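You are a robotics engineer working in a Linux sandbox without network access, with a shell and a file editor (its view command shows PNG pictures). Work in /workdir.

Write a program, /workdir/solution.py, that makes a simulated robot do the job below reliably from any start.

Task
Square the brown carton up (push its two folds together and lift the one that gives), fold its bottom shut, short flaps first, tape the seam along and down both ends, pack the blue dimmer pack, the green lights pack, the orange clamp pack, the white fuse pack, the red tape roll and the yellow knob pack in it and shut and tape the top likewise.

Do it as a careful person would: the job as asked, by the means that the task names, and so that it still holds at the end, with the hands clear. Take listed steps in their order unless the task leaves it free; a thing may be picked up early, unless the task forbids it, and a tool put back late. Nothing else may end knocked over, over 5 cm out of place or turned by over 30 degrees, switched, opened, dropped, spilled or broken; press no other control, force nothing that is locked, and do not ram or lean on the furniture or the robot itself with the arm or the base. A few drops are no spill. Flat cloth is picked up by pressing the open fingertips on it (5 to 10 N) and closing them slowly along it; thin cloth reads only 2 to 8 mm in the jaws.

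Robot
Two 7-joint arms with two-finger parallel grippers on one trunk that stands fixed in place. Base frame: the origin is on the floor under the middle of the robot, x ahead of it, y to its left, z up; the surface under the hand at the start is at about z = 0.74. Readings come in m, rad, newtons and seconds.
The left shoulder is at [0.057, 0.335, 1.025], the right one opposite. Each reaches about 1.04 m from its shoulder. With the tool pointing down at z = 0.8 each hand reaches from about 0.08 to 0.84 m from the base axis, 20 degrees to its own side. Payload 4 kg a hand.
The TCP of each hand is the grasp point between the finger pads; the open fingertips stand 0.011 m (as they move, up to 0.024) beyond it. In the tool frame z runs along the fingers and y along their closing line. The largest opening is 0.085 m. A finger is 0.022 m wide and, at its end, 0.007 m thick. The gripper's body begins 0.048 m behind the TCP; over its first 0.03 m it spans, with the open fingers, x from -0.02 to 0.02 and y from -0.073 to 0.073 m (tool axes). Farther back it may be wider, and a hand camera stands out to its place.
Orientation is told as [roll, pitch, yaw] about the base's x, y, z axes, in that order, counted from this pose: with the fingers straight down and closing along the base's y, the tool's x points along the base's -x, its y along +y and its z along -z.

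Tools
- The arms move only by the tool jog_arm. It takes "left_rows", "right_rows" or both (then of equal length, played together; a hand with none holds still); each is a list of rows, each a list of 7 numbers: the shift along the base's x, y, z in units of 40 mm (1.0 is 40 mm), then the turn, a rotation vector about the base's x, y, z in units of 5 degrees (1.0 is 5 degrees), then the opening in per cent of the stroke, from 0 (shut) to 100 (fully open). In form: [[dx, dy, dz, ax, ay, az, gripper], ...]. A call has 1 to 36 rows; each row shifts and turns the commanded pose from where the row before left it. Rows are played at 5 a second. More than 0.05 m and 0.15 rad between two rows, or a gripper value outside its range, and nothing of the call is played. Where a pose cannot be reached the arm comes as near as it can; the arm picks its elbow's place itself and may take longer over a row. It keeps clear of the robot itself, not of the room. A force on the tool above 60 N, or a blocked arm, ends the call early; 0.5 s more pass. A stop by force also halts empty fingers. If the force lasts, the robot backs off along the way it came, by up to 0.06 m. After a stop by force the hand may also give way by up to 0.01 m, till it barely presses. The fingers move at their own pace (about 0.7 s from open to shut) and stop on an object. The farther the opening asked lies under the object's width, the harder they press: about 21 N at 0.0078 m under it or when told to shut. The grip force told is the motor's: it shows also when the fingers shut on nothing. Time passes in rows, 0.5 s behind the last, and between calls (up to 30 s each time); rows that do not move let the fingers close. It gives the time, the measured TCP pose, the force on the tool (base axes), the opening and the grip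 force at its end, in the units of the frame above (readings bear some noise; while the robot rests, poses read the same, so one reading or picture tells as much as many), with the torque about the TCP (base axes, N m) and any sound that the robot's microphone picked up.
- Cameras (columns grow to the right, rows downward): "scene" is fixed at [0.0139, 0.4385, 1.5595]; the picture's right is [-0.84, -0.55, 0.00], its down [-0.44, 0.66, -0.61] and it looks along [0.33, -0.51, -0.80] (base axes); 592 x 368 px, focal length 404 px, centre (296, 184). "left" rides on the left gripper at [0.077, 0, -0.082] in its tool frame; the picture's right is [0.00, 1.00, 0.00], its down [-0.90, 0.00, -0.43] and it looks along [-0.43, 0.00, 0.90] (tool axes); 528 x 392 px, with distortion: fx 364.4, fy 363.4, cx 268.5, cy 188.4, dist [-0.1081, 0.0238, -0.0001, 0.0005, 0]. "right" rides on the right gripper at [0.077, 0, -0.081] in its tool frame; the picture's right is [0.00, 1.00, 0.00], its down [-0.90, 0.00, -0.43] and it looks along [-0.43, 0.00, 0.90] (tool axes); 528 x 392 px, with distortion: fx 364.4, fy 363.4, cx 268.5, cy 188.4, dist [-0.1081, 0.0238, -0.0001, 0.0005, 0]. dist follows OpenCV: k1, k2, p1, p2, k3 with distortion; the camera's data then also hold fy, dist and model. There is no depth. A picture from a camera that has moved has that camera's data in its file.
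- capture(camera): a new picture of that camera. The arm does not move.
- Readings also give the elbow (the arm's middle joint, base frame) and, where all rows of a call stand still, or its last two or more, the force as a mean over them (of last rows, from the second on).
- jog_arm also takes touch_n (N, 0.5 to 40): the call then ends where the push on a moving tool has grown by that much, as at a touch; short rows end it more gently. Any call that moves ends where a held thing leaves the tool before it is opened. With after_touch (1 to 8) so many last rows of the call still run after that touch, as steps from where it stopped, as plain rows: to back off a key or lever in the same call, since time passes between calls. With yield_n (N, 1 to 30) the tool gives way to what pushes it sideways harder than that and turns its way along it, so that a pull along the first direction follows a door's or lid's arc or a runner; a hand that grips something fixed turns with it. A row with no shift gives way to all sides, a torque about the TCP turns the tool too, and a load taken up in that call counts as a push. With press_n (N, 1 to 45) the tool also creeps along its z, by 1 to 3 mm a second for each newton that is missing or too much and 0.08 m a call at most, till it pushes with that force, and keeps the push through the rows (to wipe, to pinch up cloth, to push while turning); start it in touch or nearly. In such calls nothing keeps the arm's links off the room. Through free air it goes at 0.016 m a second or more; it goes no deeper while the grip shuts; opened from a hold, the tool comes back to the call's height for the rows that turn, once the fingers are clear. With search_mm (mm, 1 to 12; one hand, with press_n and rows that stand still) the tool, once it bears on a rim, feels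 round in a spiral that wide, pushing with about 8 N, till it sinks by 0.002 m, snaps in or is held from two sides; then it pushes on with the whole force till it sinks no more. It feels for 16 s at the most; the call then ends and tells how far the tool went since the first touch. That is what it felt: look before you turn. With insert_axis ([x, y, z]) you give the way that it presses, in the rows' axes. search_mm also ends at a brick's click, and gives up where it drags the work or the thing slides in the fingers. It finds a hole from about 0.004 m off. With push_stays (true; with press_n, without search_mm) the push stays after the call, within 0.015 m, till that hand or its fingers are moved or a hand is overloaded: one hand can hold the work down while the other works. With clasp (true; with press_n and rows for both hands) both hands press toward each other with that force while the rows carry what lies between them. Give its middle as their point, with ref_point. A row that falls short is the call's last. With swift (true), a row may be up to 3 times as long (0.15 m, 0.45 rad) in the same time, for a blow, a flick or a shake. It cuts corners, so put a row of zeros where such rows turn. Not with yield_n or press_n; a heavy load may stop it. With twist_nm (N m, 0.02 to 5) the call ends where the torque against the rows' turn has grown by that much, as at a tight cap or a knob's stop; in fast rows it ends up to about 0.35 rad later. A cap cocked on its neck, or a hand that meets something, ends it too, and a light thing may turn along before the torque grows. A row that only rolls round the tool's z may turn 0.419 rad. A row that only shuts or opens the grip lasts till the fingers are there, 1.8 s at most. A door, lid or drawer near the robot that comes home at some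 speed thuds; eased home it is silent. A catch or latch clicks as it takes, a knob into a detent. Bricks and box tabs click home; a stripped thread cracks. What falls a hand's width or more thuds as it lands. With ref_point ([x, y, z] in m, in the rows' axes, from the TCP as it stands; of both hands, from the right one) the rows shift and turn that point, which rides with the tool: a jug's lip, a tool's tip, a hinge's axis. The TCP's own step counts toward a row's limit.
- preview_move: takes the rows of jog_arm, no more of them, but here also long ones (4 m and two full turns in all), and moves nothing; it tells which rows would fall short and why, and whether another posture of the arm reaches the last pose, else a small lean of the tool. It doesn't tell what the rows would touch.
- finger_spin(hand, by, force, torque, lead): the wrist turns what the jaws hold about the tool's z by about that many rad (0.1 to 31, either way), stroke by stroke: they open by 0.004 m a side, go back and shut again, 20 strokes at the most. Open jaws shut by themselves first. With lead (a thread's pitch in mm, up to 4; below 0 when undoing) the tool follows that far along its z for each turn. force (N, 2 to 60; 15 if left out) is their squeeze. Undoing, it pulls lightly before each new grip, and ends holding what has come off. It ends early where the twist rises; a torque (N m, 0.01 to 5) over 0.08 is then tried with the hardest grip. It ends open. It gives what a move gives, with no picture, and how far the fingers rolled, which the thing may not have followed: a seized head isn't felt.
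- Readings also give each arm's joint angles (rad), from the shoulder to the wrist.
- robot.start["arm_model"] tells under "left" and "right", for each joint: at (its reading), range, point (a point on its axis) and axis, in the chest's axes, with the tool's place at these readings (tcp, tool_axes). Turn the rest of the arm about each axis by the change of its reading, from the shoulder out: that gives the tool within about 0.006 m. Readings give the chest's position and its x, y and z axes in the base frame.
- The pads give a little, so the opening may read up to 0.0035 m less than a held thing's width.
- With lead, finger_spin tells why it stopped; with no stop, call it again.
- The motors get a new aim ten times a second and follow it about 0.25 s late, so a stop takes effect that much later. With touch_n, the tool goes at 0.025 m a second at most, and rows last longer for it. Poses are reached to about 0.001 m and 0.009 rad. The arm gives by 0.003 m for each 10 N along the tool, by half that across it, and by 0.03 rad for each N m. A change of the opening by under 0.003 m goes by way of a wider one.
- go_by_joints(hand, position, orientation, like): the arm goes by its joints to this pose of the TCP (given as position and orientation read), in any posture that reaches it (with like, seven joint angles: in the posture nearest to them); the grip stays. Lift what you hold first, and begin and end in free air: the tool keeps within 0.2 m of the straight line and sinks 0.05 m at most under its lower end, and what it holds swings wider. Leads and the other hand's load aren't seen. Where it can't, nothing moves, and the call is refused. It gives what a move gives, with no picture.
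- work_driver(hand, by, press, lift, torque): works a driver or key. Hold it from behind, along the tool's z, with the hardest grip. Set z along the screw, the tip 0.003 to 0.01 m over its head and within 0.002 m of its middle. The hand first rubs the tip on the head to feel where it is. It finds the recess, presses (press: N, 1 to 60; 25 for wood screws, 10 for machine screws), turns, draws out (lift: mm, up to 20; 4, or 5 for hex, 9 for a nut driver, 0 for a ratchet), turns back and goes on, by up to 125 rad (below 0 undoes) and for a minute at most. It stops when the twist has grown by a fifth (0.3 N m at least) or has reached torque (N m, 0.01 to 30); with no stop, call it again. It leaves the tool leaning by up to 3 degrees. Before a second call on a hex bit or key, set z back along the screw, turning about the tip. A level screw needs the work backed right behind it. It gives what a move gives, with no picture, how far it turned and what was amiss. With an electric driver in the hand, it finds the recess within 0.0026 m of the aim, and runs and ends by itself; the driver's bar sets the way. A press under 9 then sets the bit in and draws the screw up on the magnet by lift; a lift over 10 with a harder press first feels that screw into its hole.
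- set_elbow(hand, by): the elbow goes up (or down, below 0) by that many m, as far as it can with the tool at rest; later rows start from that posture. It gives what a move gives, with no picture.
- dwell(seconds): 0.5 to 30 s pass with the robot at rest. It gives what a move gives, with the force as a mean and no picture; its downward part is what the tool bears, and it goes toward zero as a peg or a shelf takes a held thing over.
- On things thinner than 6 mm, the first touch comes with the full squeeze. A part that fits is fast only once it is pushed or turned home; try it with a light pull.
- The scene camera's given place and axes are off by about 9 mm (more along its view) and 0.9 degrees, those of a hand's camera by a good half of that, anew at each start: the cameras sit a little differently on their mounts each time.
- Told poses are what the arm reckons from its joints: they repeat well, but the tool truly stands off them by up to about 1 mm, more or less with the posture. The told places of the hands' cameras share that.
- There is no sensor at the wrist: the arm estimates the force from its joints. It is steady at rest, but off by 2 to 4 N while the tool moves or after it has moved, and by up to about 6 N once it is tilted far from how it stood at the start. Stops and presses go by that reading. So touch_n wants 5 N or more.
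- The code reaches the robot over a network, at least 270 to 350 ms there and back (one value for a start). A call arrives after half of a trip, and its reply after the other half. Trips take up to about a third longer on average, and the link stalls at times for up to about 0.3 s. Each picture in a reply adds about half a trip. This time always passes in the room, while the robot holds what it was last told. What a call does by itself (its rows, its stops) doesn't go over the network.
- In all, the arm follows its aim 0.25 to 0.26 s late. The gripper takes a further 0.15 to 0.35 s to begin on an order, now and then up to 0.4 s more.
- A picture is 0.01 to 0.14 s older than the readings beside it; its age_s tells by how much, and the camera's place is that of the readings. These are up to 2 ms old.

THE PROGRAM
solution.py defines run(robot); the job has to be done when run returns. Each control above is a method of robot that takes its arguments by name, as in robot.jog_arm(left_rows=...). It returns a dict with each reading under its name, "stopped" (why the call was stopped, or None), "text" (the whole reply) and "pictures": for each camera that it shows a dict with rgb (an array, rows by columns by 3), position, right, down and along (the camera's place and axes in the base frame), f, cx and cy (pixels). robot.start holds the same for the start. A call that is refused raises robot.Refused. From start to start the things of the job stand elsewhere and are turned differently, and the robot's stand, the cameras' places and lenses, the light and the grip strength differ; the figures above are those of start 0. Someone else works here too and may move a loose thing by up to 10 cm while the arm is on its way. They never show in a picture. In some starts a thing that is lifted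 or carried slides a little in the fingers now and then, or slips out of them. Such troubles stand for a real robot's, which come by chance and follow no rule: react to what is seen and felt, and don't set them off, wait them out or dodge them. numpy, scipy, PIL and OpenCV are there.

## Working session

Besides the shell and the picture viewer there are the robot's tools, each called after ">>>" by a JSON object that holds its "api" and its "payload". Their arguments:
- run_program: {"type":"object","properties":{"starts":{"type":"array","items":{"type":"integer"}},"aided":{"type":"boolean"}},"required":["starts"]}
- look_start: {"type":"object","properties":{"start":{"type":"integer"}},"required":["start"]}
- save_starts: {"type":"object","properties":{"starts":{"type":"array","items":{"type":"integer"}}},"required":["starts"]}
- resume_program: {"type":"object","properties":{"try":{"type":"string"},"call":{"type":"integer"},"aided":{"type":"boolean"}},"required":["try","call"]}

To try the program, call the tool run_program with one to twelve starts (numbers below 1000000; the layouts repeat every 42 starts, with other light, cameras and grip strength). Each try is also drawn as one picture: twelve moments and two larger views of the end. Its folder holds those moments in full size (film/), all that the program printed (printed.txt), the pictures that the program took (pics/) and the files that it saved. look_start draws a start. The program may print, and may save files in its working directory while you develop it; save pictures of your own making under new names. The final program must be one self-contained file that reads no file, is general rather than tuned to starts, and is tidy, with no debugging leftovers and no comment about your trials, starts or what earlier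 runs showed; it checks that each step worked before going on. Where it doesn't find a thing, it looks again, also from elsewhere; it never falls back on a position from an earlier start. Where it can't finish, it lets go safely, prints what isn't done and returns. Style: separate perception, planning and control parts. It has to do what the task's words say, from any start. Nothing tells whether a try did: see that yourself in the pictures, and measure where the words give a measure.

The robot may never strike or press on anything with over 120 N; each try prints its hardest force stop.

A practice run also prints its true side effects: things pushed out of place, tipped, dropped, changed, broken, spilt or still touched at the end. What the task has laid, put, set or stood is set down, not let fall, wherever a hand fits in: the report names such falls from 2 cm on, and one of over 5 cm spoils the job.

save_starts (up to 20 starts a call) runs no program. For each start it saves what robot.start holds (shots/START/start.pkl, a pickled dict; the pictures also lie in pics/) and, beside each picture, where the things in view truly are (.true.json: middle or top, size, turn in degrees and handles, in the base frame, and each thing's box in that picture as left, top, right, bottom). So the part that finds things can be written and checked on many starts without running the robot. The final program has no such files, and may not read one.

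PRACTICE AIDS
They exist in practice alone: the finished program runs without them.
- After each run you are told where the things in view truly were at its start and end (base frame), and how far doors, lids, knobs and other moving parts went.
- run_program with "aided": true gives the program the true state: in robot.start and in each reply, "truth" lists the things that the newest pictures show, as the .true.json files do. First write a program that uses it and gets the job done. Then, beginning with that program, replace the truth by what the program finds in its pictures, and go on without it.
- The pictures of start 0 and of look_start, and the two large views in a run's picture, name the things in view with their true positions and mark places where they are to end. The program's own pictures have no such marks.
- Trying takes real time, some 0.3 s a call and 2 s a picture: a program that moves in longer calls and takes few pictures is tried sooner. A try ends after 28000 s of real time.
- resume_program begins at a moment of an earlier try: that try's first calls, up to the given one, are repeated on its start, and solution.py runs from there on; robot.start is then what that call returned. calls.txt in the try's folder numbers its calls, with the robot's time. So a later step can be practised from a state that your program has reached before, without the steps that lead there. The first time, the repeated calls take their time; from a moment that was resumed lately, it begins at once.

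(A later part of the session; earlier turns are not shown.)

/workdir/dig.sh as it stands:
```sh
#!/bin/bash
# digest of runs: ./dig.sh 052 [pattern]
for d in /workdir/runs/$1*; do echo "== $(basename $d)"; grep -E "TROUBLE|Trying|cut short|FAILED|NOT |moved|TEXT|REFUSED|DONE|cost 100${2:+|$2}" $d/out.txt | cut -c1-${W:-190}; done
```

>>> {"api": "run_program", "payload": {"starts": [106,108,109,110,111,112,113,114,147], "aided": true}}

```text
start 106: the program ran to its end; ended at 949 s after 321 calls; force stops 0; side effects: none; picture: runs/074_start106/film.png
truly, at the start (base frame, m): brown carton middle [0.349, -0.276, 0.742], turned -80.0 degrees; blue dimmer pack middle [0.49, 0.042, 0.771], turned -88.0 degrees; brown carton inside top [0.305, -0.283, 0.813], turned -80.0 degrees; green lights pack middle [0.49, -0.064, 0.771], turned -92.0 degrees; orange clamp pack middle [0.39, 0.042, 0.766], turned -93.0 degrees; white fuse pack middle [0.39, -0.064, 0.762], turned -86.0 degrees; red tape roll middle [0.292, 0.042, 0.76], turned -90.0 degrees; yellow knob pack middle [0.292, -0.064, 0.765], turned -94.0 degrees; blue tape gun middle [0.409, -0.671, 0.769], turned -14.0 degrees; goods board middle [0.39, -0.01, 0.745], turned -90.0 degrees; brown carton right top flap middle [0.459, -0.43, 0.744], turned to -0.0 degrees (shut 90.0, open 0.0); brown carton back top flap middle [0.457, -0.399, 0.751], turned to 0.0 degrees (shut 90.0, open 0.0); brown carton right wall middle [0.377, -0.444, 0.744], turned to 2.0 degrees (shut 90.0, open 0.0); brown carton back wall middle [0.372, -0.414, 0.751], turned to 178.0 degrees (shut 90.0, open 0.0); brown carton left top flap middle [0.425, -0.232, 0.748], turned to 0.0 degrees (shut 90.0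, open 0.0); brown carton left wall middle [0.344, -0.246, 0.748], turned to 2.0 degrees (shut 90.0, open 0.0)
truly, at the end (base frame, m): brown carton middle [0.329, -0.222, 0.792], turned 44.0 degrees; blue tape gun middle [0.4, -0.671, 0.769], turned -14.0 degrees; brown carton left top flap middle [0.332, -0.319, 0.839], turned to 90.0 degrees (shut 90.0, open 0.0)
truly, parts that move: brown carton right top flap turns from 90 (shut) to 0 (open) degrees: -0 at the start, -0 to 107.1 on the way, 90 at the end; brown carton back top flap turns from 90 (shut) to 0 (open) degrees: 0 at the start, -20.8 to 90.1 on the way, 90 at the end; brown carton right wall turns from 90 (shut) to 0 (open) degrees: 2 at the start, 2 to 135 on the way, 89.4 at the end; brown carton back wall turns from 90 (shut) to 0 (open) degrees: 178 at the start, 45 to 178 on the way, 90.6 at the end; brown carton left top flap turns from 90 (shut) to 0 (open) degrees: 0 at the start, 0 to 106.8 on the way, 90 at the end; brown carton left wall turns from 90 (shut) to 0 (open) degrees: 2 at the start, 2 to 135 on the way, 89.4 at the end; brown carton front top flap turns from 90 (shut) to 0 (open) degrees: 0 at the start, -21.3 to 90.3 on the way, 90.3 at the end; brown carton back bottom flap turns from 90 (shut) to 0 (open) degrees: 0 at the start, -22.3 to 90.5 on the way, 90 at the end

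start 108: the program ran to its end; ended at 981 s after 321 calls; force stops 0; side effects: none; picture: runs/074_start108/film.png
truly, at the start (base frame, m): brown carton middle [0.352, -0.248, 0.742], turned -90.0 degrees; blue dimmer pack middle [0.519, 0.088, 0.771], turned -89.0 degrees; brown carton inside top [0.308, -0.249, 0.813], turned -90.0 degrees; green lights pack middle [0.518, -0.018, 0.771], turned -93.0 degrees; orange clamp pack middle [0.419, 0.089, 0.766], turned -94.0 degrees; white fuse pack middle [0.418, -0.017, 0.762], turned -87.0 degrees; red tape roll middle [0.321, 0.09, 0.76], turned -91.0 degrees; yellow knob pack middle [0.32, -0.016, 0.765], turned -95.0 degrees; carton leaflet middle [0.667, -0.314, 0.873], turned -88.0 degrees; brown carton back top flap middle [0.44, -0.388, 0.751], turned to 0.0 degrees (shut 90.0, open 0.0); goods board middle [0.418, 0.037, 0.745], turned -91.0 degrees; blue t-shirt middle [0.652, 0.283, 0.788], its own corners (two of the hem, then the upper outer ends) [[0.644, 0.378, 0.748], [0.671, 0.273, 0.746], [0.523, 0.364, 0.756], [0.712, 0.353, 0.745]], the middle of its top edge [0.62, 0.173, 0.748], 12% lying open; brown carton back wall middle [0.353, -0.388, 0.751], turned to 178.0 degrees (shut 90.0, open 0.0); grey laundry basket middle [0.63, 0.275, 0.785], turned -180.0 degrees; brown carton front top flap middle [0.438, -0.248, 0.742], turned to 0.0 degrees (shut 90.0, open 0.0); brown carton left top flap middle [0.434, -0.218, 0.748], turned to 0.0 degrees (shut 90.0, open 0.0)
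truly, at the end (base frame, m): brown carton middle [0.369, -0.188, 0.792], turned 45.0 degrees; blue tape gun middle [0.402, -0.625, 0.769], turned 3.0 degrees
truly, parts that move: brown carton back top flap turns from 90 (shut) to 0 (open) degrees: 0 at the start, -19.9 to 90.6 on the way, 90.1 at the end; brown carton back wall turns from 90 (shut) to 0 (open) degrees: 178 at the start, 46 to 178 on the way, 90.6 at the end; brown carton front top flap turns from 90 (shut) to 0 (open) degrees: 0 at the start, -20.5 to 90.3 on the way, 90.3 at the end; brown carton left top flap turns from 90 (shut) to 0 (open) degrees: 0 at the start, 0 to 106.8 on the way, 90 at the end; brown carton back bottom flap turns from 90 (shut) to 0 (open) degrees: 0 at the start, -21.4 to 90.4 on the way, 90 at the end; brown carton left wall turns from 90 (shut) to 0 (open) degrees: 2 at the start, 2 to 134 on the way, 89.4 at the end; brown carton left bottom flap turns from 90 (shut) to 0 (open) degrees: 0 at the start, 0 to 144.6 on the way, 89.7 at the end; brown carton front bottom flap turns from 90 (shut) to 0 (open) degrees: 0 at the start, -20.9 to 90.4 on the way, 90 at the end

start 109: the program ran to its end; ended at 1035 s after 346 calls; force stops 0; side effects: none; picture: runs/074_start109/film.png
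truly, at the start (base frame, m): brown carton middle [0.355, -0.198, 0.742], turned -89.0 degrees; blue dimmer pack middle [0.301, 0.25, 0.771], turned 4.0 degrees; brown carton inside top [0.31, -0.199, 0.813], turned -89.0 degrees; green lights pack middle [0.407, 0.254, 0.771], turned 0.0 degrees; orange clamp pack middle [0.305, 0.15, 0.766], turned -1.0 degrees; white fuse pack middle [0.411, 0.154, 0.762], turned 6.0 degrees; red tape roll middle [0.309, 0.052, 0.76], turned 2.0 degrees; yellow knob pack middle [0.415, 0.056, 0.765], turned -2.0 degrees; goods board middle [0.357, 0.152, 0.745], turned 2.0 degrees; carton leaflet middle [0.653, -0.189, 0.873], turned -87.0 degrees; blue t-shirt middle [0.652, 0.383, 0.788], its own corners (two of the hem, then the upper outer ends) [[0.644, 0.478, 0.748], [0.671, 0.373, 0.746], [0.523, 0.464, 0.756], [0.712, 0.453, 0.745]], the middle of its top edge [0.62, 0.273, 0.748], 12% lying open; grey laundry basket middle [0.63, 0.375, 0.785], turned -180.0 degrees; brown carton back top flap middle [0.444, -0.337, 0.751], turned to 0.0 degrees (shut 90.0, open 0.0); brown carton front top flap middle [0.441, -0.197, 0.742], turned to 0.0 degrees (shut 90.0, open 0.0); brown carton left top flap middle [0.437, -0.167, 0.748], turned to 0.0 degrees (shut 90.0, open 0.0); brown carton back wall middle [0.358, -0.338, 0.751], turned to 178.0 degrees (shut 90.0, open 0.0)
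truly, at the end (base frame, m): brown carton middle [0.366, -0.097, 0.792], turned 50.0 degrees; blue tape gun middle [0.398, -0.519, 0.769], turned 12.0 degrees
truly, parts that move: brown carton back top flap turns from 90 (shut) to 0 (open) degrees: 0 at the start, -20 to 90.7 on the way, 90.1 at the end; brown carton front top flap turns from 90 (shut) to 0 (open) degrees: 0 at the start, -19.5 to 90.3 on the way, 90.3 at the end; brown carton left top flap turns from 90 (shut) to 0 (open) degrees: 0 at the start, 0 to 106.8 on the way, 90 at the end; brown carton back wall turns from 90 (shut) to 0 (open) degrees: 178 at the start, 45 to 178 on the way, 90.3 at the end; brown carton back bottom flap turns from 90 (shut) to 0 (open) degrees: 0 at the start, -21.1 to 90.3 on the way, 90 at the end; brown carton left wall turns from 90 (shut) to 0 (open) degrees: 2 at the start, 2 to 135 on the way, 89.7 at the end; brown carton front bottom flap turns from 90 (shut) to 0 (open) degrees: 0 at the start, -20.6 to 90.4 on the way, 90 at the end; brown carton left bottom flap turns from 90 (shut) to 0 (open) degrees: 0 at the start, 0 to 142.5 on the way, 89.7 at the end

start 110: the program ran to its end; ended at 938 s after 320 calls; force stops 0; side effects: none; picture: runs/074_start110/film.png
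truly, at the start (base frame, m): brown carton middle [0.479, -0.071, 0.742], turned -70.0 degrees; blue dimmer pack middle [0.59, 0.242, 0.771], turned -88.0 degrees; brown carton inside top [0.438, -0.086, 0.813], turned -70.0 degrees; green lights pack middle [0.59, 0.136, 0.771], turned -92.0 degrees; orange clamp pack middle [0.49, 0.242, 0.766], turned -93.0 degrees; white fuse pack middle [0.49, 0.136, 0.762], turned -86.0 degrees; red tape roll middle [0.392, 0.242, 0.76], turned -90.0 degrees; yellow knob pack middle [0.392, 0.136, 0.765], turned -94.0 degrees; brown carton back wall middle [0.528, -0.202, 0.751], turned to 178.0 degrees (shut 90.0, open 0.0); brown carton back bottom flap middle [0.447, -0.232, 0.751], turned to 0.0 degrees (shut 90.0, open 0.0); brown carton back top flap middle [0.609, -0.171, 0.751], turned to 0.0 degrees (shut 90.0, open 0.0); goods board middle [0.49, 0.19, 0.745], turned -90.0 degrees; brown carton front bottom flap middle [0.398, -0.101, 0.742], turned to 0.0 degrees (shut 90.0, open 0.0); brown carton left wall middle [0.469, -0.042, 0.748], turned to 2.0 degrees (shut 90.0, open 0.0); brown carton left bottom flap middle [0.392, -0.071, 0.748], turned to 0.0 degrees (shut 90.0, open 0.0); brown carton front top flap middle [0.56, -0.04, 0.742], turned to 0.0 degrees (shut 90.0, open 0.0)
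truly, at the end (base frame, m): brown carton middle [0.415, -0.036, 0.792], turned 40.0 degrees; goods board middle [0.49, 0.19, 0.745], turned -90.0 degrees; blue tape gun middle [0.504, -0.456, 0.769], turned 5.0 degrees
truly, parts that move: brown carton back wall turns from 90 (shut) to 0 (open) degrees: 178 at the start, 45 to 178 on the way, 89.8 at the end; brown carton back bottom flap turns from 90 (shut) to 0 (open) degrees: 0 at the start, -20.7 to 90.4 on the way, 90 at the end; brown carton back top flap turns from 90 (shut) to 0 (open) degrees: 0 at the start, -19.8 to 90.1 on the way, 90 at the end; brown carton front bottom flap turns from 90 (shut) to 0 (open) degrees: 0 at the start, -21.2 to 90.5 on the way, 90 at the end; brown carton left wall turns from 90 (shut) to 0 (open) degrees: 2 at the start, 2 to 135 on the way, 90.2 at the end; brown carton left bottom flap turns from 90 (shut) to 0 (open) degrees: 0 at the start, 0 to 144.5 on the way, 89.7 at the end; brown carton front top flap turns from 90 (shut) to 0 (open) degrees: 0 at the start, -20.4 to 90.3 on the way, 90.3 at the end; brown carton left top flap turns from 90 (shut) to 0 (open) degrees: 0 at the start, 0 to 106.7 on the way, 90 at the end

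start 111: the program ran to its end; ended at 1016 s after 340 calls; force stops 0; side effects: none; picture: runs/074_start111/film.png
truly, at the start (base frame, m): brown carton middle [0.406, -0.246, 0.742], turned -102.0 degrees; blue dimmer pack middle [0.336, 0.248, 0.771], turned 1.0 degrees; brown carton inside top [0.363, -0.237, 0.813], turned -102.0 degrees; green lights pack middle [0.442, 0.245, 0.771], turned -3.0 degrees; orange clamp pack middle [0.333, 0.148, 0.766], turned -4.0 degrees; white fuse pack middle [0.439, 0.145, 0.762], turned 3.0 degrees; red tape roll middle [0.331, 0.05, 0.76], turned -1.0 degrees; yellow knob pack middle [0.437, 0.047, 0.765], turned -5.0 degrees; brown carton back top flap middle [0.463, -0.4, 0.751], turned to 0.0 degrees (shut 90.0, open 0.0); carton leaflet middle [0.695, -0.309, 0.873], turned -91.0 degrees; brown carton front top flap middle [0.491, -0.263, 0.742], turned to 0.0 degrees (shut 90.0, open 0.0); brown carton left top flap middle [0.493, -0.233, 0.748], turned to 0.0 degrees (shut 90.0, open 0.0); brown carton back wall middle [0.378, -0.383, 0.751], turned to 178.0 degrees (shut 90.0, open 0.0); brown carton left wall middle [0.412, -0.216, 0.748], turned to 2.0 degrees (shut 90.0, open 0.0); brown carton back bottom flap middle [0.294, -0.365, 0.751], turned to 0.0 degrees (shut 90.0, open 0.0); goods board middle [0.385, 0.146, 0.745], turned -1.0 degrees
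truly, at the end (base frame, m): brown carton middle [0.377, -0.144, 0.792], turned 46.0 degrees; blue tape gun middle [0.445, -0.631, 0.769], turned 4.0 degrees
truly, parts that move: brown carton back top flap turns from 90 (shut) to 0 (open) degrees: 0 at the start, -20.4 to 90.3 on the way, 90.1 at the end; brown carton front top flap turns from 90 (shut) to 0 (open) degrees: 0 at the start, -20.9 to 90.4 on the way, 90.3 at the end; brown carton left top flap turns from 90 (shut) to 0 (open) degrees: 0 at the start, 0 to 106.7 on the way, 90 at the end; brown carton back wall turns from 90 (shut) to 0 (open) degrees: 178 at the start, 45 to 178 on the way, 91 at the end; brown carton left wall turns from 90 (shut) to 0 (open) degrees: 2 at the start, 2 to 135 on the way, 89 at the end; brown carton back bottom flap turns from 90 (shut) to 0 (open) degrees: 0 at the start, -22 to 90.4 on the way, 90 at the end; brown carton front bottom flap turns from 90 (shut) to 0 (open) degrees: 0 at the start, -21.3 to 90.4 on the way, 90 at the end; brown carton left bottom flap turns from 90 (shut) to 0 (open) degrees: 0 at the start, 0 to 151.8 on the way, 89.7 at the end

start 112: the program ran to its end; ended at 999 s after 340 calls; force stops 0; side effects: none; picture: runs/074_start112/film.png
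truly, at the start (base frame, m): brown carton middle [0.394, -0.294, 0.742], turned -78.0 degrees; blue dimmer pack middle [0.499, 0.084, 0.771], turned -95.0 degrees; brown carton inside top [0.351, -0.303, 0.813], turned -78.0 degrees; green lights pack middle [0.487, -0.021, 0.771], turned -99.0 degrees; orange clamp pack middle [0.4, 0.096, 0.766], turned -100.0 degrees; white fuse pack middle [0.388, -0.01, 0.762], turned -93.0 degrees; red tape roll middle [0.303, 0.107, 0.76], turned -96.0 degrees; yellow knob pack middle [0.291, 0.001, 0.765], turned -101.0 degrees; blue tape gun middle [0.387, -0.601, 0.769], turned -1.0 degrees; brown carton back top flap middle [0.508, -0.413, 0.751], turned to 0.0 degrees (shut 90.0, open 0.0); brown carton back wall middle [0.423, -0.43, 0.751], turned to 178.0 degrees (shut 90.0, open 0.0); goods board middle [0.394, 0.044, 0.745], turned -97.0 degrees; brown carton back bottom flap middle [0.339, -0.448, 0.751], turned to 0.0 degrees (shut 90.0, open 0.0); carton leaflet middle [0.66, -0.245, 0.873], turned -90.0 degrees; brown carton front top flap middle [0.479, -0.276, 0.742], turned to 0.0 degrees (shut 90.0, open 0.0); brown carton left top flap middle [0.469, -0.247, 0.748], turned to 0.0 degrees (shut 90.0, open 0.0)
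truly, at the end (base frame, m): brown carton middle [0.369, -0.165, 0.792], turned 45.0 degrees; blue tape gun middle [0.38, -0.601, 0.769], turned -1.0 degrees
truly, parts that move: brown carton back top flap turns from 90 (shut) to 0 (open) degrees: 0 at the start, -20.3 to 90.3 on the way, 90.1 at the end; brown carton back wall turns from 90 (shut) to 0 (open) degrees: 178 at the start, 45 to 178 on the way, 90.5 at the end; brown carton back bottom flap turns from 90 (shut) to 0 (open) degrees: 0 at the start, -21.2 to 90.4 on the way, 90 at the end; brown carton front top flap turns from 90 (shut) to 0 (open) degrees: 0 at the start, -21.2 to 90.3 on the way, 90.3 at the end; brown carton left top flap turns from 90 (shut) to 0 (open) degrees: 0 at the start, 0 to 106.7 on the way, 90 at the end; brown carton left wall turns from 90 (shut) to 0 (open) degrees: 2 at the start, 2 to 135 on the way, 89.5 at the end; brown carton front bottom flap turns from 90 (shut) to 0 (open) degrees: 0 at the start, -20.6 to 90.5 on the way, 90 at the end; brown carton left bottom flap turns from 90 (shut) to 0 (open) degrees: 0 at the start, 0 to 163 on the way, 89.7 at the end

start 113: the program ran to its end; ended at 1074 s after 366 calls; force stops 0; side effects: none; picture: runs/074_start113/film.png
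truly, at the start (base frame, m): brown carton middle [0.453, -0.179, 0.742], turned -105.0 degrees; blue dimmer pack middle [0.586, 0.146, 0.771], turned -88.0 degrees; brown carton inside top [0.41, -0.167, 0.813], turned -105.0 degrees; green lights pack middle [0.586, 0.04, 0.771], turned -92.0 degrees; orange clamp pack middle [0.486, 0.146, 0.766], turned -93.0 degrees; white fuse pack middle [0.486, 0.04, 0.762], turned -86.0 degrees; red tape roll middle [0.388, 0.147, 0.76], turned -90.0 degrees; yellow knob pack middle [0.388, 0.041, 0.765], turned -94.0 degrees; goods board middle [0.486, 0.094, 0.745], turned -90.0 degrees; brown carton back wall middle [0.417, -0.314, 0.751], turned to 178.0 degrees (shut 90.0, open 0.0); brown carton back top flap middle [0.5, -0.336, 0.751], turned to 0.0 degrees (shut 90.0, open 0.0); brown carton back bottom flap middle [0.334, -0.291, 0.751], turned to 0.0 degrees (shut 90.0, open 0.0); grey laundry basket middle [0.73, 0.325, 0.785], turned -180.0 degrees; blue t-shirt middle [0.752, 0.334, 0.788], its own corners (two of the hem, then the upper outer ends) [[0.744, 0.428, 0.748], [0.771, 0.323, 0.746], [0.623, 0.414, 0.756], [0.812, 0.403, 0.745]], the middle of its top edge [0.72, 0.223, 0.748], 12% lying open; brown carton front top flap middle [0.537, -0.201, 0.742], turned to 0.0 degrees (shut 90.0, open 0.0); brown carton left wall middle [0.461, -0.15, 0.748], turned to 2.0 degrees (shut 90.0, open 0.0)
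truly, at the end (base frame, m): brown carton middle [0.443, -0.131, 0.792], turned 31.0 degrees; blue tape gun middle [0.5, -0.601, 0.769], turned -2.0 degrees
truly, parts that move: brown carton back wall turns from 90 (shut) to 0 (open) degrees: 178 at the start, 45 to 178 on the way, 90.5 at the end; brown carton back top flap turns from 90 (shut) to 0 (open) degrees: 0 at the start, -19.9 to 90.3 on the way, 90.1 at the end; brown carton back bottom flap turns from 90 (shut) to 0 (open) degrees: 0 at the start, -20.7 to 90.4 on the way, 90 at the end; brown carton front top flap turns from 90 (shut) to 0 (open) degrees: 0 at the start, -20.9 to 90.3 on the way, 90.3 at the end; brown carton left wall turns from 90 (shut) to 0 (open) degrees: 2 at the start, 2 to 135 on the way, 89.5 at the end; brown carton left bottom flap turns from 90 (shut) to 0 (open) degrees: 0 at the start, 0 to 145.8 on the way, 89.7 at the end; brown carton front bottom flap turns from 90 (shut) to 0 (open) degrees: 0 at the start, -20.4 to 90.5 on the way, 90 at the end; brown carton right top flap turns from 90 (shut) to 0 (open) degrees: -0 at the start, -0 to 106.3 on the way, 90 at the end

start 114: the program ran to its end; ended at 543 s after 129 calls; force stops 0; side effects: none; picture: runs/074_start114/film.png
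truly, at the start (base frame, m): brown carton middle [0.418, -0.084, 0.742], turned -90.0 degrees; blue dimmer pack middle [0.49, 0.192, 0.771], turned -88.0 degrees; brown carton inside top [0.373, -0.084, 0.814], turned -90.0 degrees; green lights pack middle [0.49, 0.086, 0.771], turned -92.0 degrees; orange clamp pack middle [0.39, 0.192, 0.766], turned -93.0 degrees; white fuse pack middle [0.39, 0.086, 0.762], turned -86.0 degrees; red tape roll middle [0.292, 0.192, 0.76], turned -90.0 degrees; yellow knob pack middle [0.292, 0.086, 0.765], turned -94.0 degrees; goods board middle [0.39, 0.14, 0.745], turned -90.0 degrees; blue t-shirt middle [0.653, 0.383, 0.788], its own corners (two of the hem, then the upper outer ends) [[0.644, 0.477, 0.748], [0.672, 0.373, 0.746], [0.523, 0.463, 0.756], [0.712, 0.452, 0.745]], the middle of its top edge [0.62, 0.272, 0.748], 12% lying open; grey laundry basket middle [0.63, 0.375, 0.785], turned 180.0 degrees; brown carton back wall middle [0.418, -0.224, 0.751], turned to 178.0 degrees (shut 90.0, open 0.0); brown carton back top flap middle [0.504, -0.224, 0.751], turned to 0.0 degrees (shut 90.0, open 0.0); brown carton back bottom flap middle [0.331, -0.224, 0.751], turned to 0.0 degrees (shut 90.0, open 0.0); carton leaflet middle [0.66, -0.195, 0.873], turned -90.0 degrees; brown carton left wall middle [0.418, -0.054, 0.748], turned to 2.0 degrees (shut 90.0, open 0.0)
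truly, at the end (base frame, m): brown carton middle [0.369, -0.069, 0.742], turned -81.0 degrees; blue dimmer pack middle [0.488, 0.199, 0.771], turned -87.0 degrees; green lights pack middle [0.489, 0.094, 0.771], turned -92.0 degrees; orange clamp pack middle [0.388, 0.199, 0.766], turned -92.0 degrees; white fuse pack middle [0.39, 0.093, 0.762], turned -85.0 degrees; red tape roll middle [0.29, 0.197, 0.76], turned -89.0 degrees; yellow knob pack middle [0.292, 0.091, 0.765], turned -93.0 degrees; blue tape gun middle [0.41, -0.525, 0.769], turned 0.0 degrees; blue t-shirt middle [0.653, 0.383, 0.788], its own corners (two of the hem, then the upper outer ends) [[0.644, 0.477, 0.748], [0.672, 0.373, 0.746], [0.523, 0.463, 0.756], [0.712, 0.452, 0.745]], the middle of its top edge [0.62, 0.272, 0.748], 12% lying open
truly, parts that move: brown carton back wall turns from 90 (shut) to 0 (open) degrees: 178 at the start, 45 to 178 on the way, 121.6 at the end; brown carton back top flap turns from 90 (shut) to 0 (open) degrees: 0 at the start, -0.7 to 1.5 on the way, 1.5 at the end; brown carton back bottom flap turns from 90 (shut) to 0 (open) degrees: 0 at the start, 0 to 0.3 on the way, 0.3 at the end; brown carton left wall turns from 90 (shut) to 0 (open) degrees: 2 at the start, 2 to 135 on the way, 58.4 at the end; brown carton left bottom flap turns from 90 (shut) to 0 (open) degrees: 0 at the start, -0.1 to 0 on the way, -0.1 at the end; brown carton front bottom flap turns from 90 (shut) to 0 (open) degrees: -0 at the start, -0 to 1.3 on the way, 1.1 at the end; brown carton right wall turns from 90 (shut) to 0 (open) degrees: 2 at the start, 2 to 135 on the way, 58.4 at the end; brown carton right top flap turns from 90 (shut) to 0 (open) degrees: -0 at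 the start, -0 to 1.4 on the way, 1.2 at the end

start 147: the program ran to its end; ended at 1121 s after 393 calls; force stops 0; side effects: none; picture: runs/074_start147/film.png
truly, at the start (base frame, m): brown carton middle [0.37, -0.157, 0.742], turned -94.0 degrees; blue dimmer pack middle [0.485, 0.135, 0.771], turned -89.0 degrees; brown carton inside top [0.326, -0.154, 0.813], turned -94.0 degrees; green lights pack middle [0.483, 0.029, 0.771], turned -93.0 degrees; orange clamp pack middle [0.385, 0.137, 0.766], turned -94.0 degrees; white fuse pack middle [0.384, 0.031, 0.762], turned -87.0 degrees; red tape roll middle [0.287, 0.139, 0.76], turned -91.0 degrees; yellow knob pack middle [0.286, 0.033, 0.765], turned -95.0 degrees; carton leaflet middle [0.653, -0.268, 0.873], turned -91.0 degrees; brown carton back top flap middle [0.447, -0.303, 0.751], turned to 0.0 degrees (shut 90.0, open 0.0); brown carton back wall middle [0.361, -0.297, 0.751], turned to 178.0 degrees (shut 90.0, open 0.0); brown carton front top flap middle [0.456, -0.163, 0.742], turned to 0.0 degrees (shut 90.0, open 0.0); goods board middle [0.384, 0.085, 0.745], turned -91.0 degrees; brown carton left top flap middle [0.455, -0.133, 0.748], turned to 0.0 degrees (shut 90.0, open 0.0); brown carton left wall middle [0.372, -0.127, 0.748], turned to 2.0 degrees (shut 90.0, open 0.0); blue t-shirt middle [0.653, 0.333, 0.788], its own corners (two of the hem, then the upper outer ends) [[0.644, 0.427, 0.748], [0.672, 0.323, 0.746], [0.523, 0.413, 0.756], [0.712, 0.402, 0.745]], the middle of its top edge [0.62, 0.222, 0.748], 12% lying open
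truly, at the end (base frame, m): brown carton middle [0.366, -0.14, 0.792], turned 45.0 degrees; blue tape gun middle [0.372, -0.613, 0.769], turned 8.0 degrees
truly, parts that move: brown carton back top flap turns from 90 (shut) to 0 (open) degrees: 0 at the start, -20.9 to 90.7 on the way, 89.9 at the end; brown carton back wall turns from 90 (shut) to 0 (open) degrees: 178 at the start, 45 to 178 on the way, 90.8 at the end; brown carton front top flap turns from 90 (shut) to 0 (open) degrees: 0 at the start, -20.1 to 90.3 on the way, 90.3 at the end; brown carton left top flap turns from 90 (shut) to 0 (open) degrees: 0 at the start, 0 to 106.8 on the way, 90 at the end; brown carton left wall turns from 90 (shut) to 0 (open) degrees: 2 at the start, 2 to 135 on the way, 89.2 at the end; brown carton back bottom flap turns from 90 (shut) to 0 (open) degrees: 0 at the start, -20.4 to 90.4 on the way, 90 at the end; brown carton left bottom flap turns from 90 (shut) to 0 (open) degrees: 0 at the start, 0 to 160 on the way, 89.7 at the end; brown carton front bottom flap turns from 90 (shut) to 0 (open) degrees: 0 at the start, -21.6 to 90.7 on the way, 90 at the end
```

```bash
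cd /workdir; W=150 ./dig.sh 074 "SEAM 0\.[0-8]|FALLEN|INSIDE|stuck|find BOTTOM_BEGUN" | grep -v "left the tool\|heard: snap\|moved FLAT\|moved LYING\|NOT FOUND BOTTOM_TAPED\|NOT FOUND LYING"
```

```text
== 074_start106
[86 270s] find BOTTOM_BEGUN l [ 0.423 -0.246] 36 off 13 e0.41 c0.94 s1.00 [ 2 88 -7 80 -8] err [ 0.4 -0.4  0.   0.1] 
[203 619s] moved OPEN 72 e0.25 c1.07 s0.50 true [ 0.1  1.6  0.  -0.1]
[321 948s] DONE
== 074_start108
[75 256s] find BOTTOM_BEGUN l [ 0.407 -0.207] 47 off 10 e0.48 c0.89 s1.00 [ 0 86 -8 92 -8] err [-0.2  1.   0.  -0.3] 
[99 321s] REFUSED go_by_joints it found no way there; nothing moved {'position': array([ 0.43, -0.51,  1.25]), 'like': array([ 0.49, -0.03,  0.94,  1.
[321 980s] DONE
== 074_start109
[51 132s]   plan stand_up carry 24.0s cost 100.0 []
[51 132s]   plan stand_up carry 17.4s cost 100.0 []
[51 132s]   plan stand_up carry 20.2s cost 100.0 []
[104 336s] find BOTTOM_BEGUN l [ 0.426 -0.144] 48 off 11 e0.44 c0.92 s1.00 [ 1 86 -9 88 -6] err [ 1.6 -2.6  0.   1.2] 
[160 489s]   plan turn_over carry 7.8s cost 100.0 []
[346 1035s] DONE
== 074_start110
[83 270s] find BOTTOM_BEGUN l [ 0.449 -0.088] 42 off 10 e0.44 c0.93 s1.00 [ 0 87 -7 92 -7] err [-0.2  0.4  0.  -0. ] 
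  [192] TEXT ["stopped in row 19 (left hand): the force on the tool changed by as much as was asked; the commanded pose now lies on the row's line, as
[320 938s] DONE
== 074_start111
[90 297s] find BOTTOM_BEGUN l [ 0.44  -0.165] 43 off 9 e0.45 c0.94 s1.00 [  0  92 -10  93  -5] err [ 1.1 -2.9  0.  -0.5] 
[196 616s] moved OPEN inf e0.10 c1.37 s0.43 true [-0.3 -0.6  0.  -0.1]
[340 1016s] DONE
== 074_start112
[85 279s] find BOTTOM_BEGUN l [ 0.418 -0.221] 41 off 10 e0.48 c0.91 s1.00 [ 1 87 -8 84 -6] err [-0.5 -1.4  0.  -0.2] 
[340 999s] DONE
== 074_start113
[84 274s] find BOTTOM_BEGUN l [ 0.468 -0.141] 39 off 10 e0.43 c0.94 s1.00 [ 1 86 -7 90 -8] err [-0.5  0.   0.   0.1] 
Trying again to pack the green lights pack: the left hand has lost its hold.
[196 616s] TROUBLE ['pack', 'take', 'grip', 'grasp', '<lambda>', 'check_hold']
[199 620s] moved green lights  97 e0.49 c0.66 s1.00 true [ 39.2 -80.1   0.   11.1]
[210 645s] moved OPEN 63 e0.40 c1.06 s0.36 true [-2.1 -0.2  0.   0.3]
  [216] TEXT ["stopped in row 19 (left hand): the force on the tool changed by as much as was asked; the commanded pose now lies on the row's line, as
Trying again to pack the green lights pack: something is in its way in the carton.
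[217 680s] TROUBLE ['pack']
  [218] TEXT ['left hand out of reach, approached as far as the arm can: row 4 (row 4: joint 4 at its end (1 is at the shoulder); short by 0.011 m and
[218 682s]   plan recover put_back 1.4s cost 100.0 []
[219 686s]   plan recover put_back 1.6s cost 100.0 []
Trying again to pack the green lights pack: the arms find no way to do it.
[219 686s] TROUBLE ['recover', 'put_back', 'approach']
[366 1074s] DONE
== 074_start114
[59 194s] NOT FOUND TUBE l [ 0.349 -0.177] 100 off 9 e0.10 c1.00 s0.99 [ -1   2  12  -2 -22] 
[61 199s] NOT FOUND TUBE l [ 0.384 -0.16 ] 99 off 32 e0.11 c0.98 s0.99 [ -1  13  -1 -10   4] 
[65 216s] NOT FOUND TUBE l [ 0.384 -0.132] 100 off 4 e0.11 c0.96 s1.00 [-2 36  2  0  1] 
Trying again to stand it bottom up: the carton is not to be seen as it should be.
[65 216s] TROUBLE ['stand_up', 'carry', '__exit__', 'changing', 'find']
[77 277s]   plan stand_up carry 2.2s cost 100.0 []
[84 304s]   plan stand_up carry 4.0s cost 100.0 []
[89 324s]   plan stand_up carry 2.3s cost 100.0 []
[101 367s] NOT FOUND TUBE r [ 0.348 -0.124] 89 off 67 e0.05 c0.89 s1.00 [ 0 -1  0  0  2] 
[103 374s] NOT FOUND TUBE l [ 0.335 -0.228] 90 off 114 e0.05 c0.90 s1.00 [0 1 0 0 2] 
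[105 383s] NOT FOUND TUBE l [ 0.336 -0.235] 94 off 110 e0.08 c0.96 s1.00 [ 0  2 -4  2 -2] err [-45.1 -93.9   0.   -5.2] 
[107 390s] NOT FOUND TUBE l [ 0.389 -0.073] 98 off 80 e0.14 c0.96 s1.00 [-2 48  0 -2  6] err [ 8.1 68.3  0.  -1. ] 
Trying again to stand it bottom up: the carton is not to be seen as it should be.
[107 390s] TROUBLE ['stand_up', 'carry', '__exit__', 'changing', 'find']
[123 462s]   plan stand_up carry 3.0s cost 100.0 []
[123 462s]   plan stand_up carry 3.1s cost 100.0 []
[123 462s]   plan stand_up carry 2.7s cost 100.0 []
[125 482s]   plan stand_up carry 2.3s cost 100.0 []
[125 482s]   plan stand_up carry 2.1s cost 100.0 []
[125 482s]   plan stand_up carry 2.0s cost 100.0 []
Trying again to stand it bottom up: the arms find no way to do it.
[125 482s] TROUBLE ['stand_up', 'carry', 'reach_for', 'approach']
[125 482s]   plan stand_up carry 5.8s cost 100.0 []
[125 482s]   plan stand_up carry 5.8s cost 100.0 []
[125 482s]   plan stand_up carry 9.2s cost 100.0 []
[127 513s]   plan stand_up carry 5.4s cost 100.0 []
[127 513s]   plan stand_up carry 4.8s cost 100.0 []
[127 513s]   plan stand_up carry 2.8s cost 100.0 []
Trying again to stand it bottom up: the arms find no way to do it.
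[127 513s] TROUBLE ['stand_up', 'carry', 'reach_for', 'approach']
[127 513s]   plan stand_up carry 2.0s cost 100.0 []
[127 513s]   plan stand_up carry 2.2s cost 100.0 []
[127 513s]   plan stand_up carry 2.3s cost 100.0 []
[129 543s]   plan stand_up carry 3.6s cost 100.0 []
[129 543s]   plan stand_up carry 4.9s cost 100.0 []
[129 543s]   plan stand_up carry 3.7s cost 100.0 []
[129 543s] FAILED (NoWay('the arms find no way to do it'), ['do', 'stand_up', 'carry', 'reach_for', 'approach'])
== 074_start147
[85 273s] find BOTTOM_BEGUN l [ 0.417 -0.17 ] 46 off 10 e0.45 c0.96 s1.00 [ 2 90  4 87 -7] err [-0.5 -0.   0.  -0.2] 
Trying again to pack the orange clamp pack: the left hand has lost its hold.
[203 626s] TROUBLE ['pack', 'take', 'grip', 'grasp', '<lambda>', 'check_hold']
[206 630s] moved orange clamp  79 e0.47 c0.62 s1.00 true [-76.    6.4   0.   -0.4]
Trying again to tape the top: the tape does not run down both ends.
[334 961s] TROUBLE ['tape', '__exit__', 'changing', 'check_tape']
  [335] TEXT ['left hand out of reach, approached as far as the arm can: row 6 (row 6: joint 6 at its end (1 is at the shoulder); short by 0.015 m and
[354 1013s] moved TOP_FOLDED inf e0.12 c0.96 s0.86 true [-1.1  1.4  0.   0.3]
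[393 1121s] DONE
```

```bash
cd /workdir && ls runs | tail -12 && wc -l src/*.py && ls hook.txt last.txt resume.txt 2>&1; grep -n "" runs/074_start114/out.txt | sed -n 1,140p | cut -c1-200
```

```text
072_start98
072_start99
073_start104
074_start106
074_start108
074_start109
074_start110
074_start111
074_start112
074_start113
074_start114
074_start147
   235 src/a_geometry.py
   392 src/b_planning.py
   350 src/c_moves.py
   199 src/d_control.py
   163 src/e1_pictures.py
   265 src/e2_models.py
   104 src/e3_seeing.py
   715 src/f_steps.py
   108 src/z_debug.py
  2531 total
ls: cannot access 'hook.txt': No such file or directory
ls: cannot access 'last.txt': No such file or directory
resume.txt
1:[0 0s] STEP 0 find the things call 0 cpu 0 real 0
2:[8 13s] table 0.2 -0.744
3:[20 34s] mount 6 [-0.5 -0.2  0. ] [0.09 0.39 0.1 ]
4:[20 34s] white [0.16 0.09]
5:[20 34s] mount 7 [5.7 0.3 4. ] [ 0.03  0.18 -0.06]
6:[20 34s] white [0.25 0.13]
7:[20 34s] table 0.2 -0.744
8:[20 34s] find LEAFLET r [ 0.568 -0.194] -0 off 10 e0.40 c0.59 s0.45 
9:[20 34s] find FLAT r [ 0.418 -0.084] -0 off 44 e0.48 c0.92 s1.00 err [ 0.6  0.2  0.  -0.1] 
10:[20 34s] find GUN r [ 0.552 -0.577] -0 off 54 e0.46 c0.97 s0.98 err [ 1.  -1.6  0.  -0.2] 
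11:[20 34s] find GOODS_BOARD l [0.391 0.141] -0 off 126 e0.54 c0.73 s1.00 err [ 0.7  0.8  0.  -0.1] 
12:[20 34s] find blue dimmer p l [0.492 0.193] -88 off 169 e0.42 c0.93 s1.00 err [ 1.5  0.8  0.  -0.5] 
13:[20 34s] find green lights  l [0.491 0.086] -92 off 175 e0.44 c0.78 s1.00 err [1.  0.1 0.  0.1] 
14:[20 34s] find orange clamp  l [0.391 0.194] 88 off 99 e0.51 c0.87 s1.00 err [0.9 1.6 0.  1.1] 
15:[20 34s] find white fuse pa l [0.39  0.086] -86 off 96 e0.56 c0.84 s1.00 err [ 0.3 -0.2  0.  -0.3] 
16:[20 34s] find red tape roll l [0.292 0.193] -39 off 112 e0.48 c0.96 s1.00 err [0.1 1.4 0.5 0. ] 
17:[20 34s] find yellow knob p l [0.291 0.087] -94 off 151 e0.51 c0.81 s1.00 err [-0.6  0.8  0.   0.2] 
18:[20 34s] STEP 1 square the carton up call 20 cpu 23 real 85
19:[22 59s] find FLAT l [ 0.419 -0.084] -0 off 1 e0.49 c0.99 s1.00 err [ 1.3  0.3  0.  -0.3] 
20:[22 59s]   spot lay_ready 0.3s [ 0.35  -0.144] 0 0.0 [0.6 0. ]
21:[26 68s] pressed L F[-1.  6. 20.] e[-0.  1.  9.] w85.5 R F[-3.  3. 27.] e[ 1.  0. 11.] w85.5
22:[29 77s] find FLAT l [ 0.358 -0.139] 2 off 16 e0.45 c1.00 s0.96 err [ 1.3  0.2  0.  -0.8] 
23:[29 77s]   spot lay_ready 0.0s [ 0.358 -0.139] 2 0.0 [0.2 0. ]
24:[33 88s] down L F[1. 1. 5.] e[0. 0. 1.] w60.3 R F[-1.  1.  0.] e[0. 0. 0.] w85.3
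25:[34 90s] push L F[-2. 39. 17.] e[ 0. 22.  1.] w61.6 R F[ -1. -42.   1.] e[  5. -22.   2.] w85.5
26:[35 93s] open L F[-2. 16.  8.] e[1. 8. 1.] w60.3 R F[-2. -9.  0.] e[ 1. -5.  1.] w85.5
27:  [36] TEXT ['stopped in row 4 (left hand): the held thing left the tool; the commanded pose is now the measured one']
28:  [38] TEXT ['stopped in row 11 (right hand): the held thing left the tool; the commanded pose is now the measured one']
29:[41 112s] find LYING l [ 0.365 -0.288] 93 off 40 e0.38 c0.97 s0.86 [-3  1  0  0  1] err [-0.8 -7.9  0.   0.1] 
30:[43 118s] find LYING l [ 0.367 -0.286] 92 off 3 e0.36 c1.07 s0.84 [-2  0 -1 -2 -1] err [ 0.4 -6.7  0.  -0.4] 
31:[43 118s] find FLAT l [ 0.325 -0.184] 4 off 61 e0.22 c1.02 s0.88 
32:[43 118s] STEP 2 stand it bottom up call 43 cpu 37 real 251
33:[43 118s]   spot station 37.3s [ 0.4   -0.119] 50 0.2 [1.7 0.  0.  0.  0.  0. ]
34:[43 118s]   spot stand_up 13.3s [ 0.42  -0.119] 85 0.0 [0.5 0.1]
35:[49 161s] clasped L F[ 2. 12.  1.] e[-1.  6. -1.] w61.6 R F[ 0. -9.  1.] e[ 1. -7. -1.] w60.8
36:  [50] TEXT ['stopped in row 7 (left hand): the held thing left the tool; the commanded pose is now the measured one']
37:[51 168s] landed L F[7. 5. 2.] e[-1. -0.  2.] w61.9 R F[-2. -2. -2.] e[-0. -1. -0.] w74.4
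38:[57 186s] find TUBE l [ 0.357 -0.173] 100 off 101 e0.22 c0.99 s1.00 [-2  3  6 36  6] 
39:[59 194s] NOT FOUND TUBE l [ 0.349 -0.177] 100 off 9 e0.10 c1.00 s0.99 [ -1   2  12  -2 -22] 
40:[61 199s] NOT FOUND TUBE l [ 0.384 -0.16 ] 99 off 32 e0.11 c0.98 s0.99 [ -1  13  -1 -10   4] 
41:[63 205s] find TUBE l [ 0.382 -0.131] 101 off 52 e0.17 c0.98 s1.00 [-2 39  3  0  0] 
42:[65 216s] NOT FOUND TUBE l [ 0.384 -0.132] 100 off 4 e0.11 c0.96 s1.00 [-2 36  2  0  1] 
43:Trying again to stand it bottom up: the carton is not to be seen as it should be.
44:[65 216s] TROUBLE ['stand_up', 'carry', '__exit__', 'changing', 'find']
45:[65 216s]  L F[ 2. -0.  0.] e[0. 0. 0.] w85.3 R F[-1.  0. -2.] e[-0. -0. -0.] w60.3
46:[66 222s]   spot station 6.7s [ 0.4   -0.119] 50 0.2 [1.7 0.  0.  0.  0.  0. ]
47:[66 222s]   spot stand_up 4.2s [ 0.42  -0.119] 85 0.0 [0.5 0.1]
48:[73 267s] moved LYING inf e0.07 c1.13 s0.70
49:[75 272s] find LYING l [ 0.37  -0.167] 102 off 139 e0.31 c1.30 s0.67 [ 0  9  0  2 10] 
50:[77 277s] find LYING l [ 0.374 -0.171] 101 off 6 e0.18 c1.16 s0.87 [-2  0 -1  4  5] 
51:[77 277s]   plan stand_up carry 2.2s cost 100.0 []
52:[82 297s] moved LYING 78 e0.15 c0.93 s0.81
53:[84 304s] find LYING l [ 0.372 -0.168] 101 off 3 e0.24 c0.98 s1.00 [0 8 0 2 7] 
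54:[84 304s]   plan stand_up carry 4.0s cost 100.0 []
55:[87 318s] moved LYING inf e0.10 c0.92 s0.88
56:[89 324s] find LYING l [ 0.371 -0.166] 102 off 3 e0.25 c1.11 s0.87 [ 0 12  0  2  9] 
57:[89 324s]   plan stand_up carry 2.3s cost 100.0 []
58:[92 337s] moved LYING inf e0.10 c0.93 s0.87
59:[93 341s] clasped L F[-0.  7.  0.] e[-2.  2. -1.] w60.8 R F[ 0. -4. -2.] e[ 1. -3. -1.] w60.8
60:[94 346s] landed L F[5. 7. 3.] e[0. 0. 2.] w61.9 R F[-2. -2.  0.] e[ 0. -2.  0.] w64.0
61:[99 359s] find TUBE r [ 0.385 -0.15 ] 100 off 77 e0.19 c0.85 s0.98 [  0  20 -20  22 -12] 
62:[101 367s] NOT FOUND TUBE r [ 0.348 -0.124] 89 off 67 e0.05 c0.89 s1.00 [ 0 -1  0  0  2] 
63:[103 374s] NOT FOUND TUBE l [ 0.335 -0.228] 90 off 114 e0.05 c0.90 s1.00 [0 1 0 0 2] 
64:[105 383s] NOT FOUND TUBE l [ 0.336 -0.235] 94 off 110 e0.08 c0.96 s1.00 [ 0  2 -4  2 -2] err [-45.1 -93.9   0.   -5.2] 
65:[107 390s] NOT FOUND TUBE l [ 0.389 -0.073] 98 off 80 e0.14 c0.96 s1.00 [-2 48  0 -2  6] err [ 8.1 68.3  0.  -1. ] 
66:Trying again to stand it bottom up: the carton is not to be seen as it should be.
67:[107 390s] TROUBLE ['stand_up', 'carry', '__exit__', 'changing', 'find']
68:[107 390s]  L F[ 3. -0. -1.] e[0. 0. 0.] w85.3 R F[-2.  0. -0.] e[-1.  0. -0.] w85.3
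69:[107 390s]   spot station 7.4s [ 0.4   -0.119] 50 0.2 [1.7 0.  0.  0.  0.  0. ]
70:[107 390s]   spot stand_up 2.5s [ 0.38  -0.119] 85 0.0 [0.3 0.1]
71:[112 427s] moved LYING 112 e0.16 c1.05 s0.85
72:[114 432s] find LYING l [ 0.387 -0.147] 99 off 31 e0.24 c1.07 s0.80 [ 0  2  0 10  6] 
73:[116 438s] find LYING l [ 0.387 -0.14 ] 100 off 9 e0.19 c1.04 s0.88 [-1  2  0  5  1] 
74:[121 456s] moved LYING inf e0.11 c0.98 s0.84
75:[123 462s] find LYING l [ 0.376 -0.136] 100 off 12 e0.27 c0.97 s1.00 [ 0  3  0  4 19] 
76:[123 462s]   plan stand_up carry 3.0s cost 100.0 []
77:[123 462s]   plan stand_up carry 3.1s cost 100.0 []
78:[123 462s]   plan stand_up carry 2.7s cost 100.0 []
79:[125 482s]   plan stand_up carry 2.3s cost 100.0 []
80:[125 482s]   plan stand_up carry 2.1s cost 100.0 []
81:[125 482s]   plan stand_up carry 2.0s cost 100.0 []
82:Trying again to stand it bottom up: the arms find no way to do it.
83:[125 482s] TROUBLE ['stand_up', 'carry', 'reach_for', 'approach']
84:[125 482s]  L F[1. 2. 1.] e[ 1. -1.  0.] w85.3 R F[-1. -1.  0.] e[0. 0. 0.] w85.3
85:[125 482s]   spot station 6.4s [ 0.4   -0.119] 50 0.2 [1.7 0.  0.  0.  0.  0. ]
86:[125 482s]   spot stand_up 4.7s [ 0.38  -0.119] 85 0.0 [0.3 0.1]
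87:[125 482s]   plan stand_up carry 5.8s cost 100.0 []
88:[125 482s]   plan stand_up carry 5.8s cost 100.0 []
89:[125 482s]   plan stand_up carry 9.2s cost 100.0 []
90:[127 513s]   plan stand_up carry 5.4s cost 100.0 []
91:[127 513s]   plan stand_up carry 4.8s cost 100.0 []
92:[127 513s]   plan stand_up carry 2.8s cost 100.0 []
93:Trying again to stand it bottom up: the arms find no way to do it.
94:[127 513s] TROUBLE ['stand_up', 'carry', 'reach_for', 'approach']
95:[127 513s]  L F[2. 1. 1.] e[0. 0. 0.] w85.3 R F[-1. -0.  1.] e[0. 0. 0.] w85.3
96:[127 513s]   spot station 7.8s [ 0.4   -0.119] 50 0.2 [1.7 0.  0.  0.  0.  0. ]
97:[127 513s]   spot stand_up 1.6s [ 0.38  -0.119] 85 0.0 [0.3 0.1]
98:[127 513s]   plan stand_up carry 2.0s cost 100.0 []
99:[127 513s]   plan stand_up carry 2.2s cost 100.0 []
100:[127 513s]   plan stand_up carry 2.3s cost 100.0 []
101:[129 543s]   plan stand_up carry 3.6s cost 100.0 []
102:[129 543s]   plan stand_up carry 4.9s cost 100.0 []
103:[129 543s]   plan stand_up carry 3.7s cost 100.0 []
104:[129 543s] FAILED (NoWay('the arms find no way to do it'), ['do', 'stand_up', 'carry', 'reach_for', 'approach'])
```

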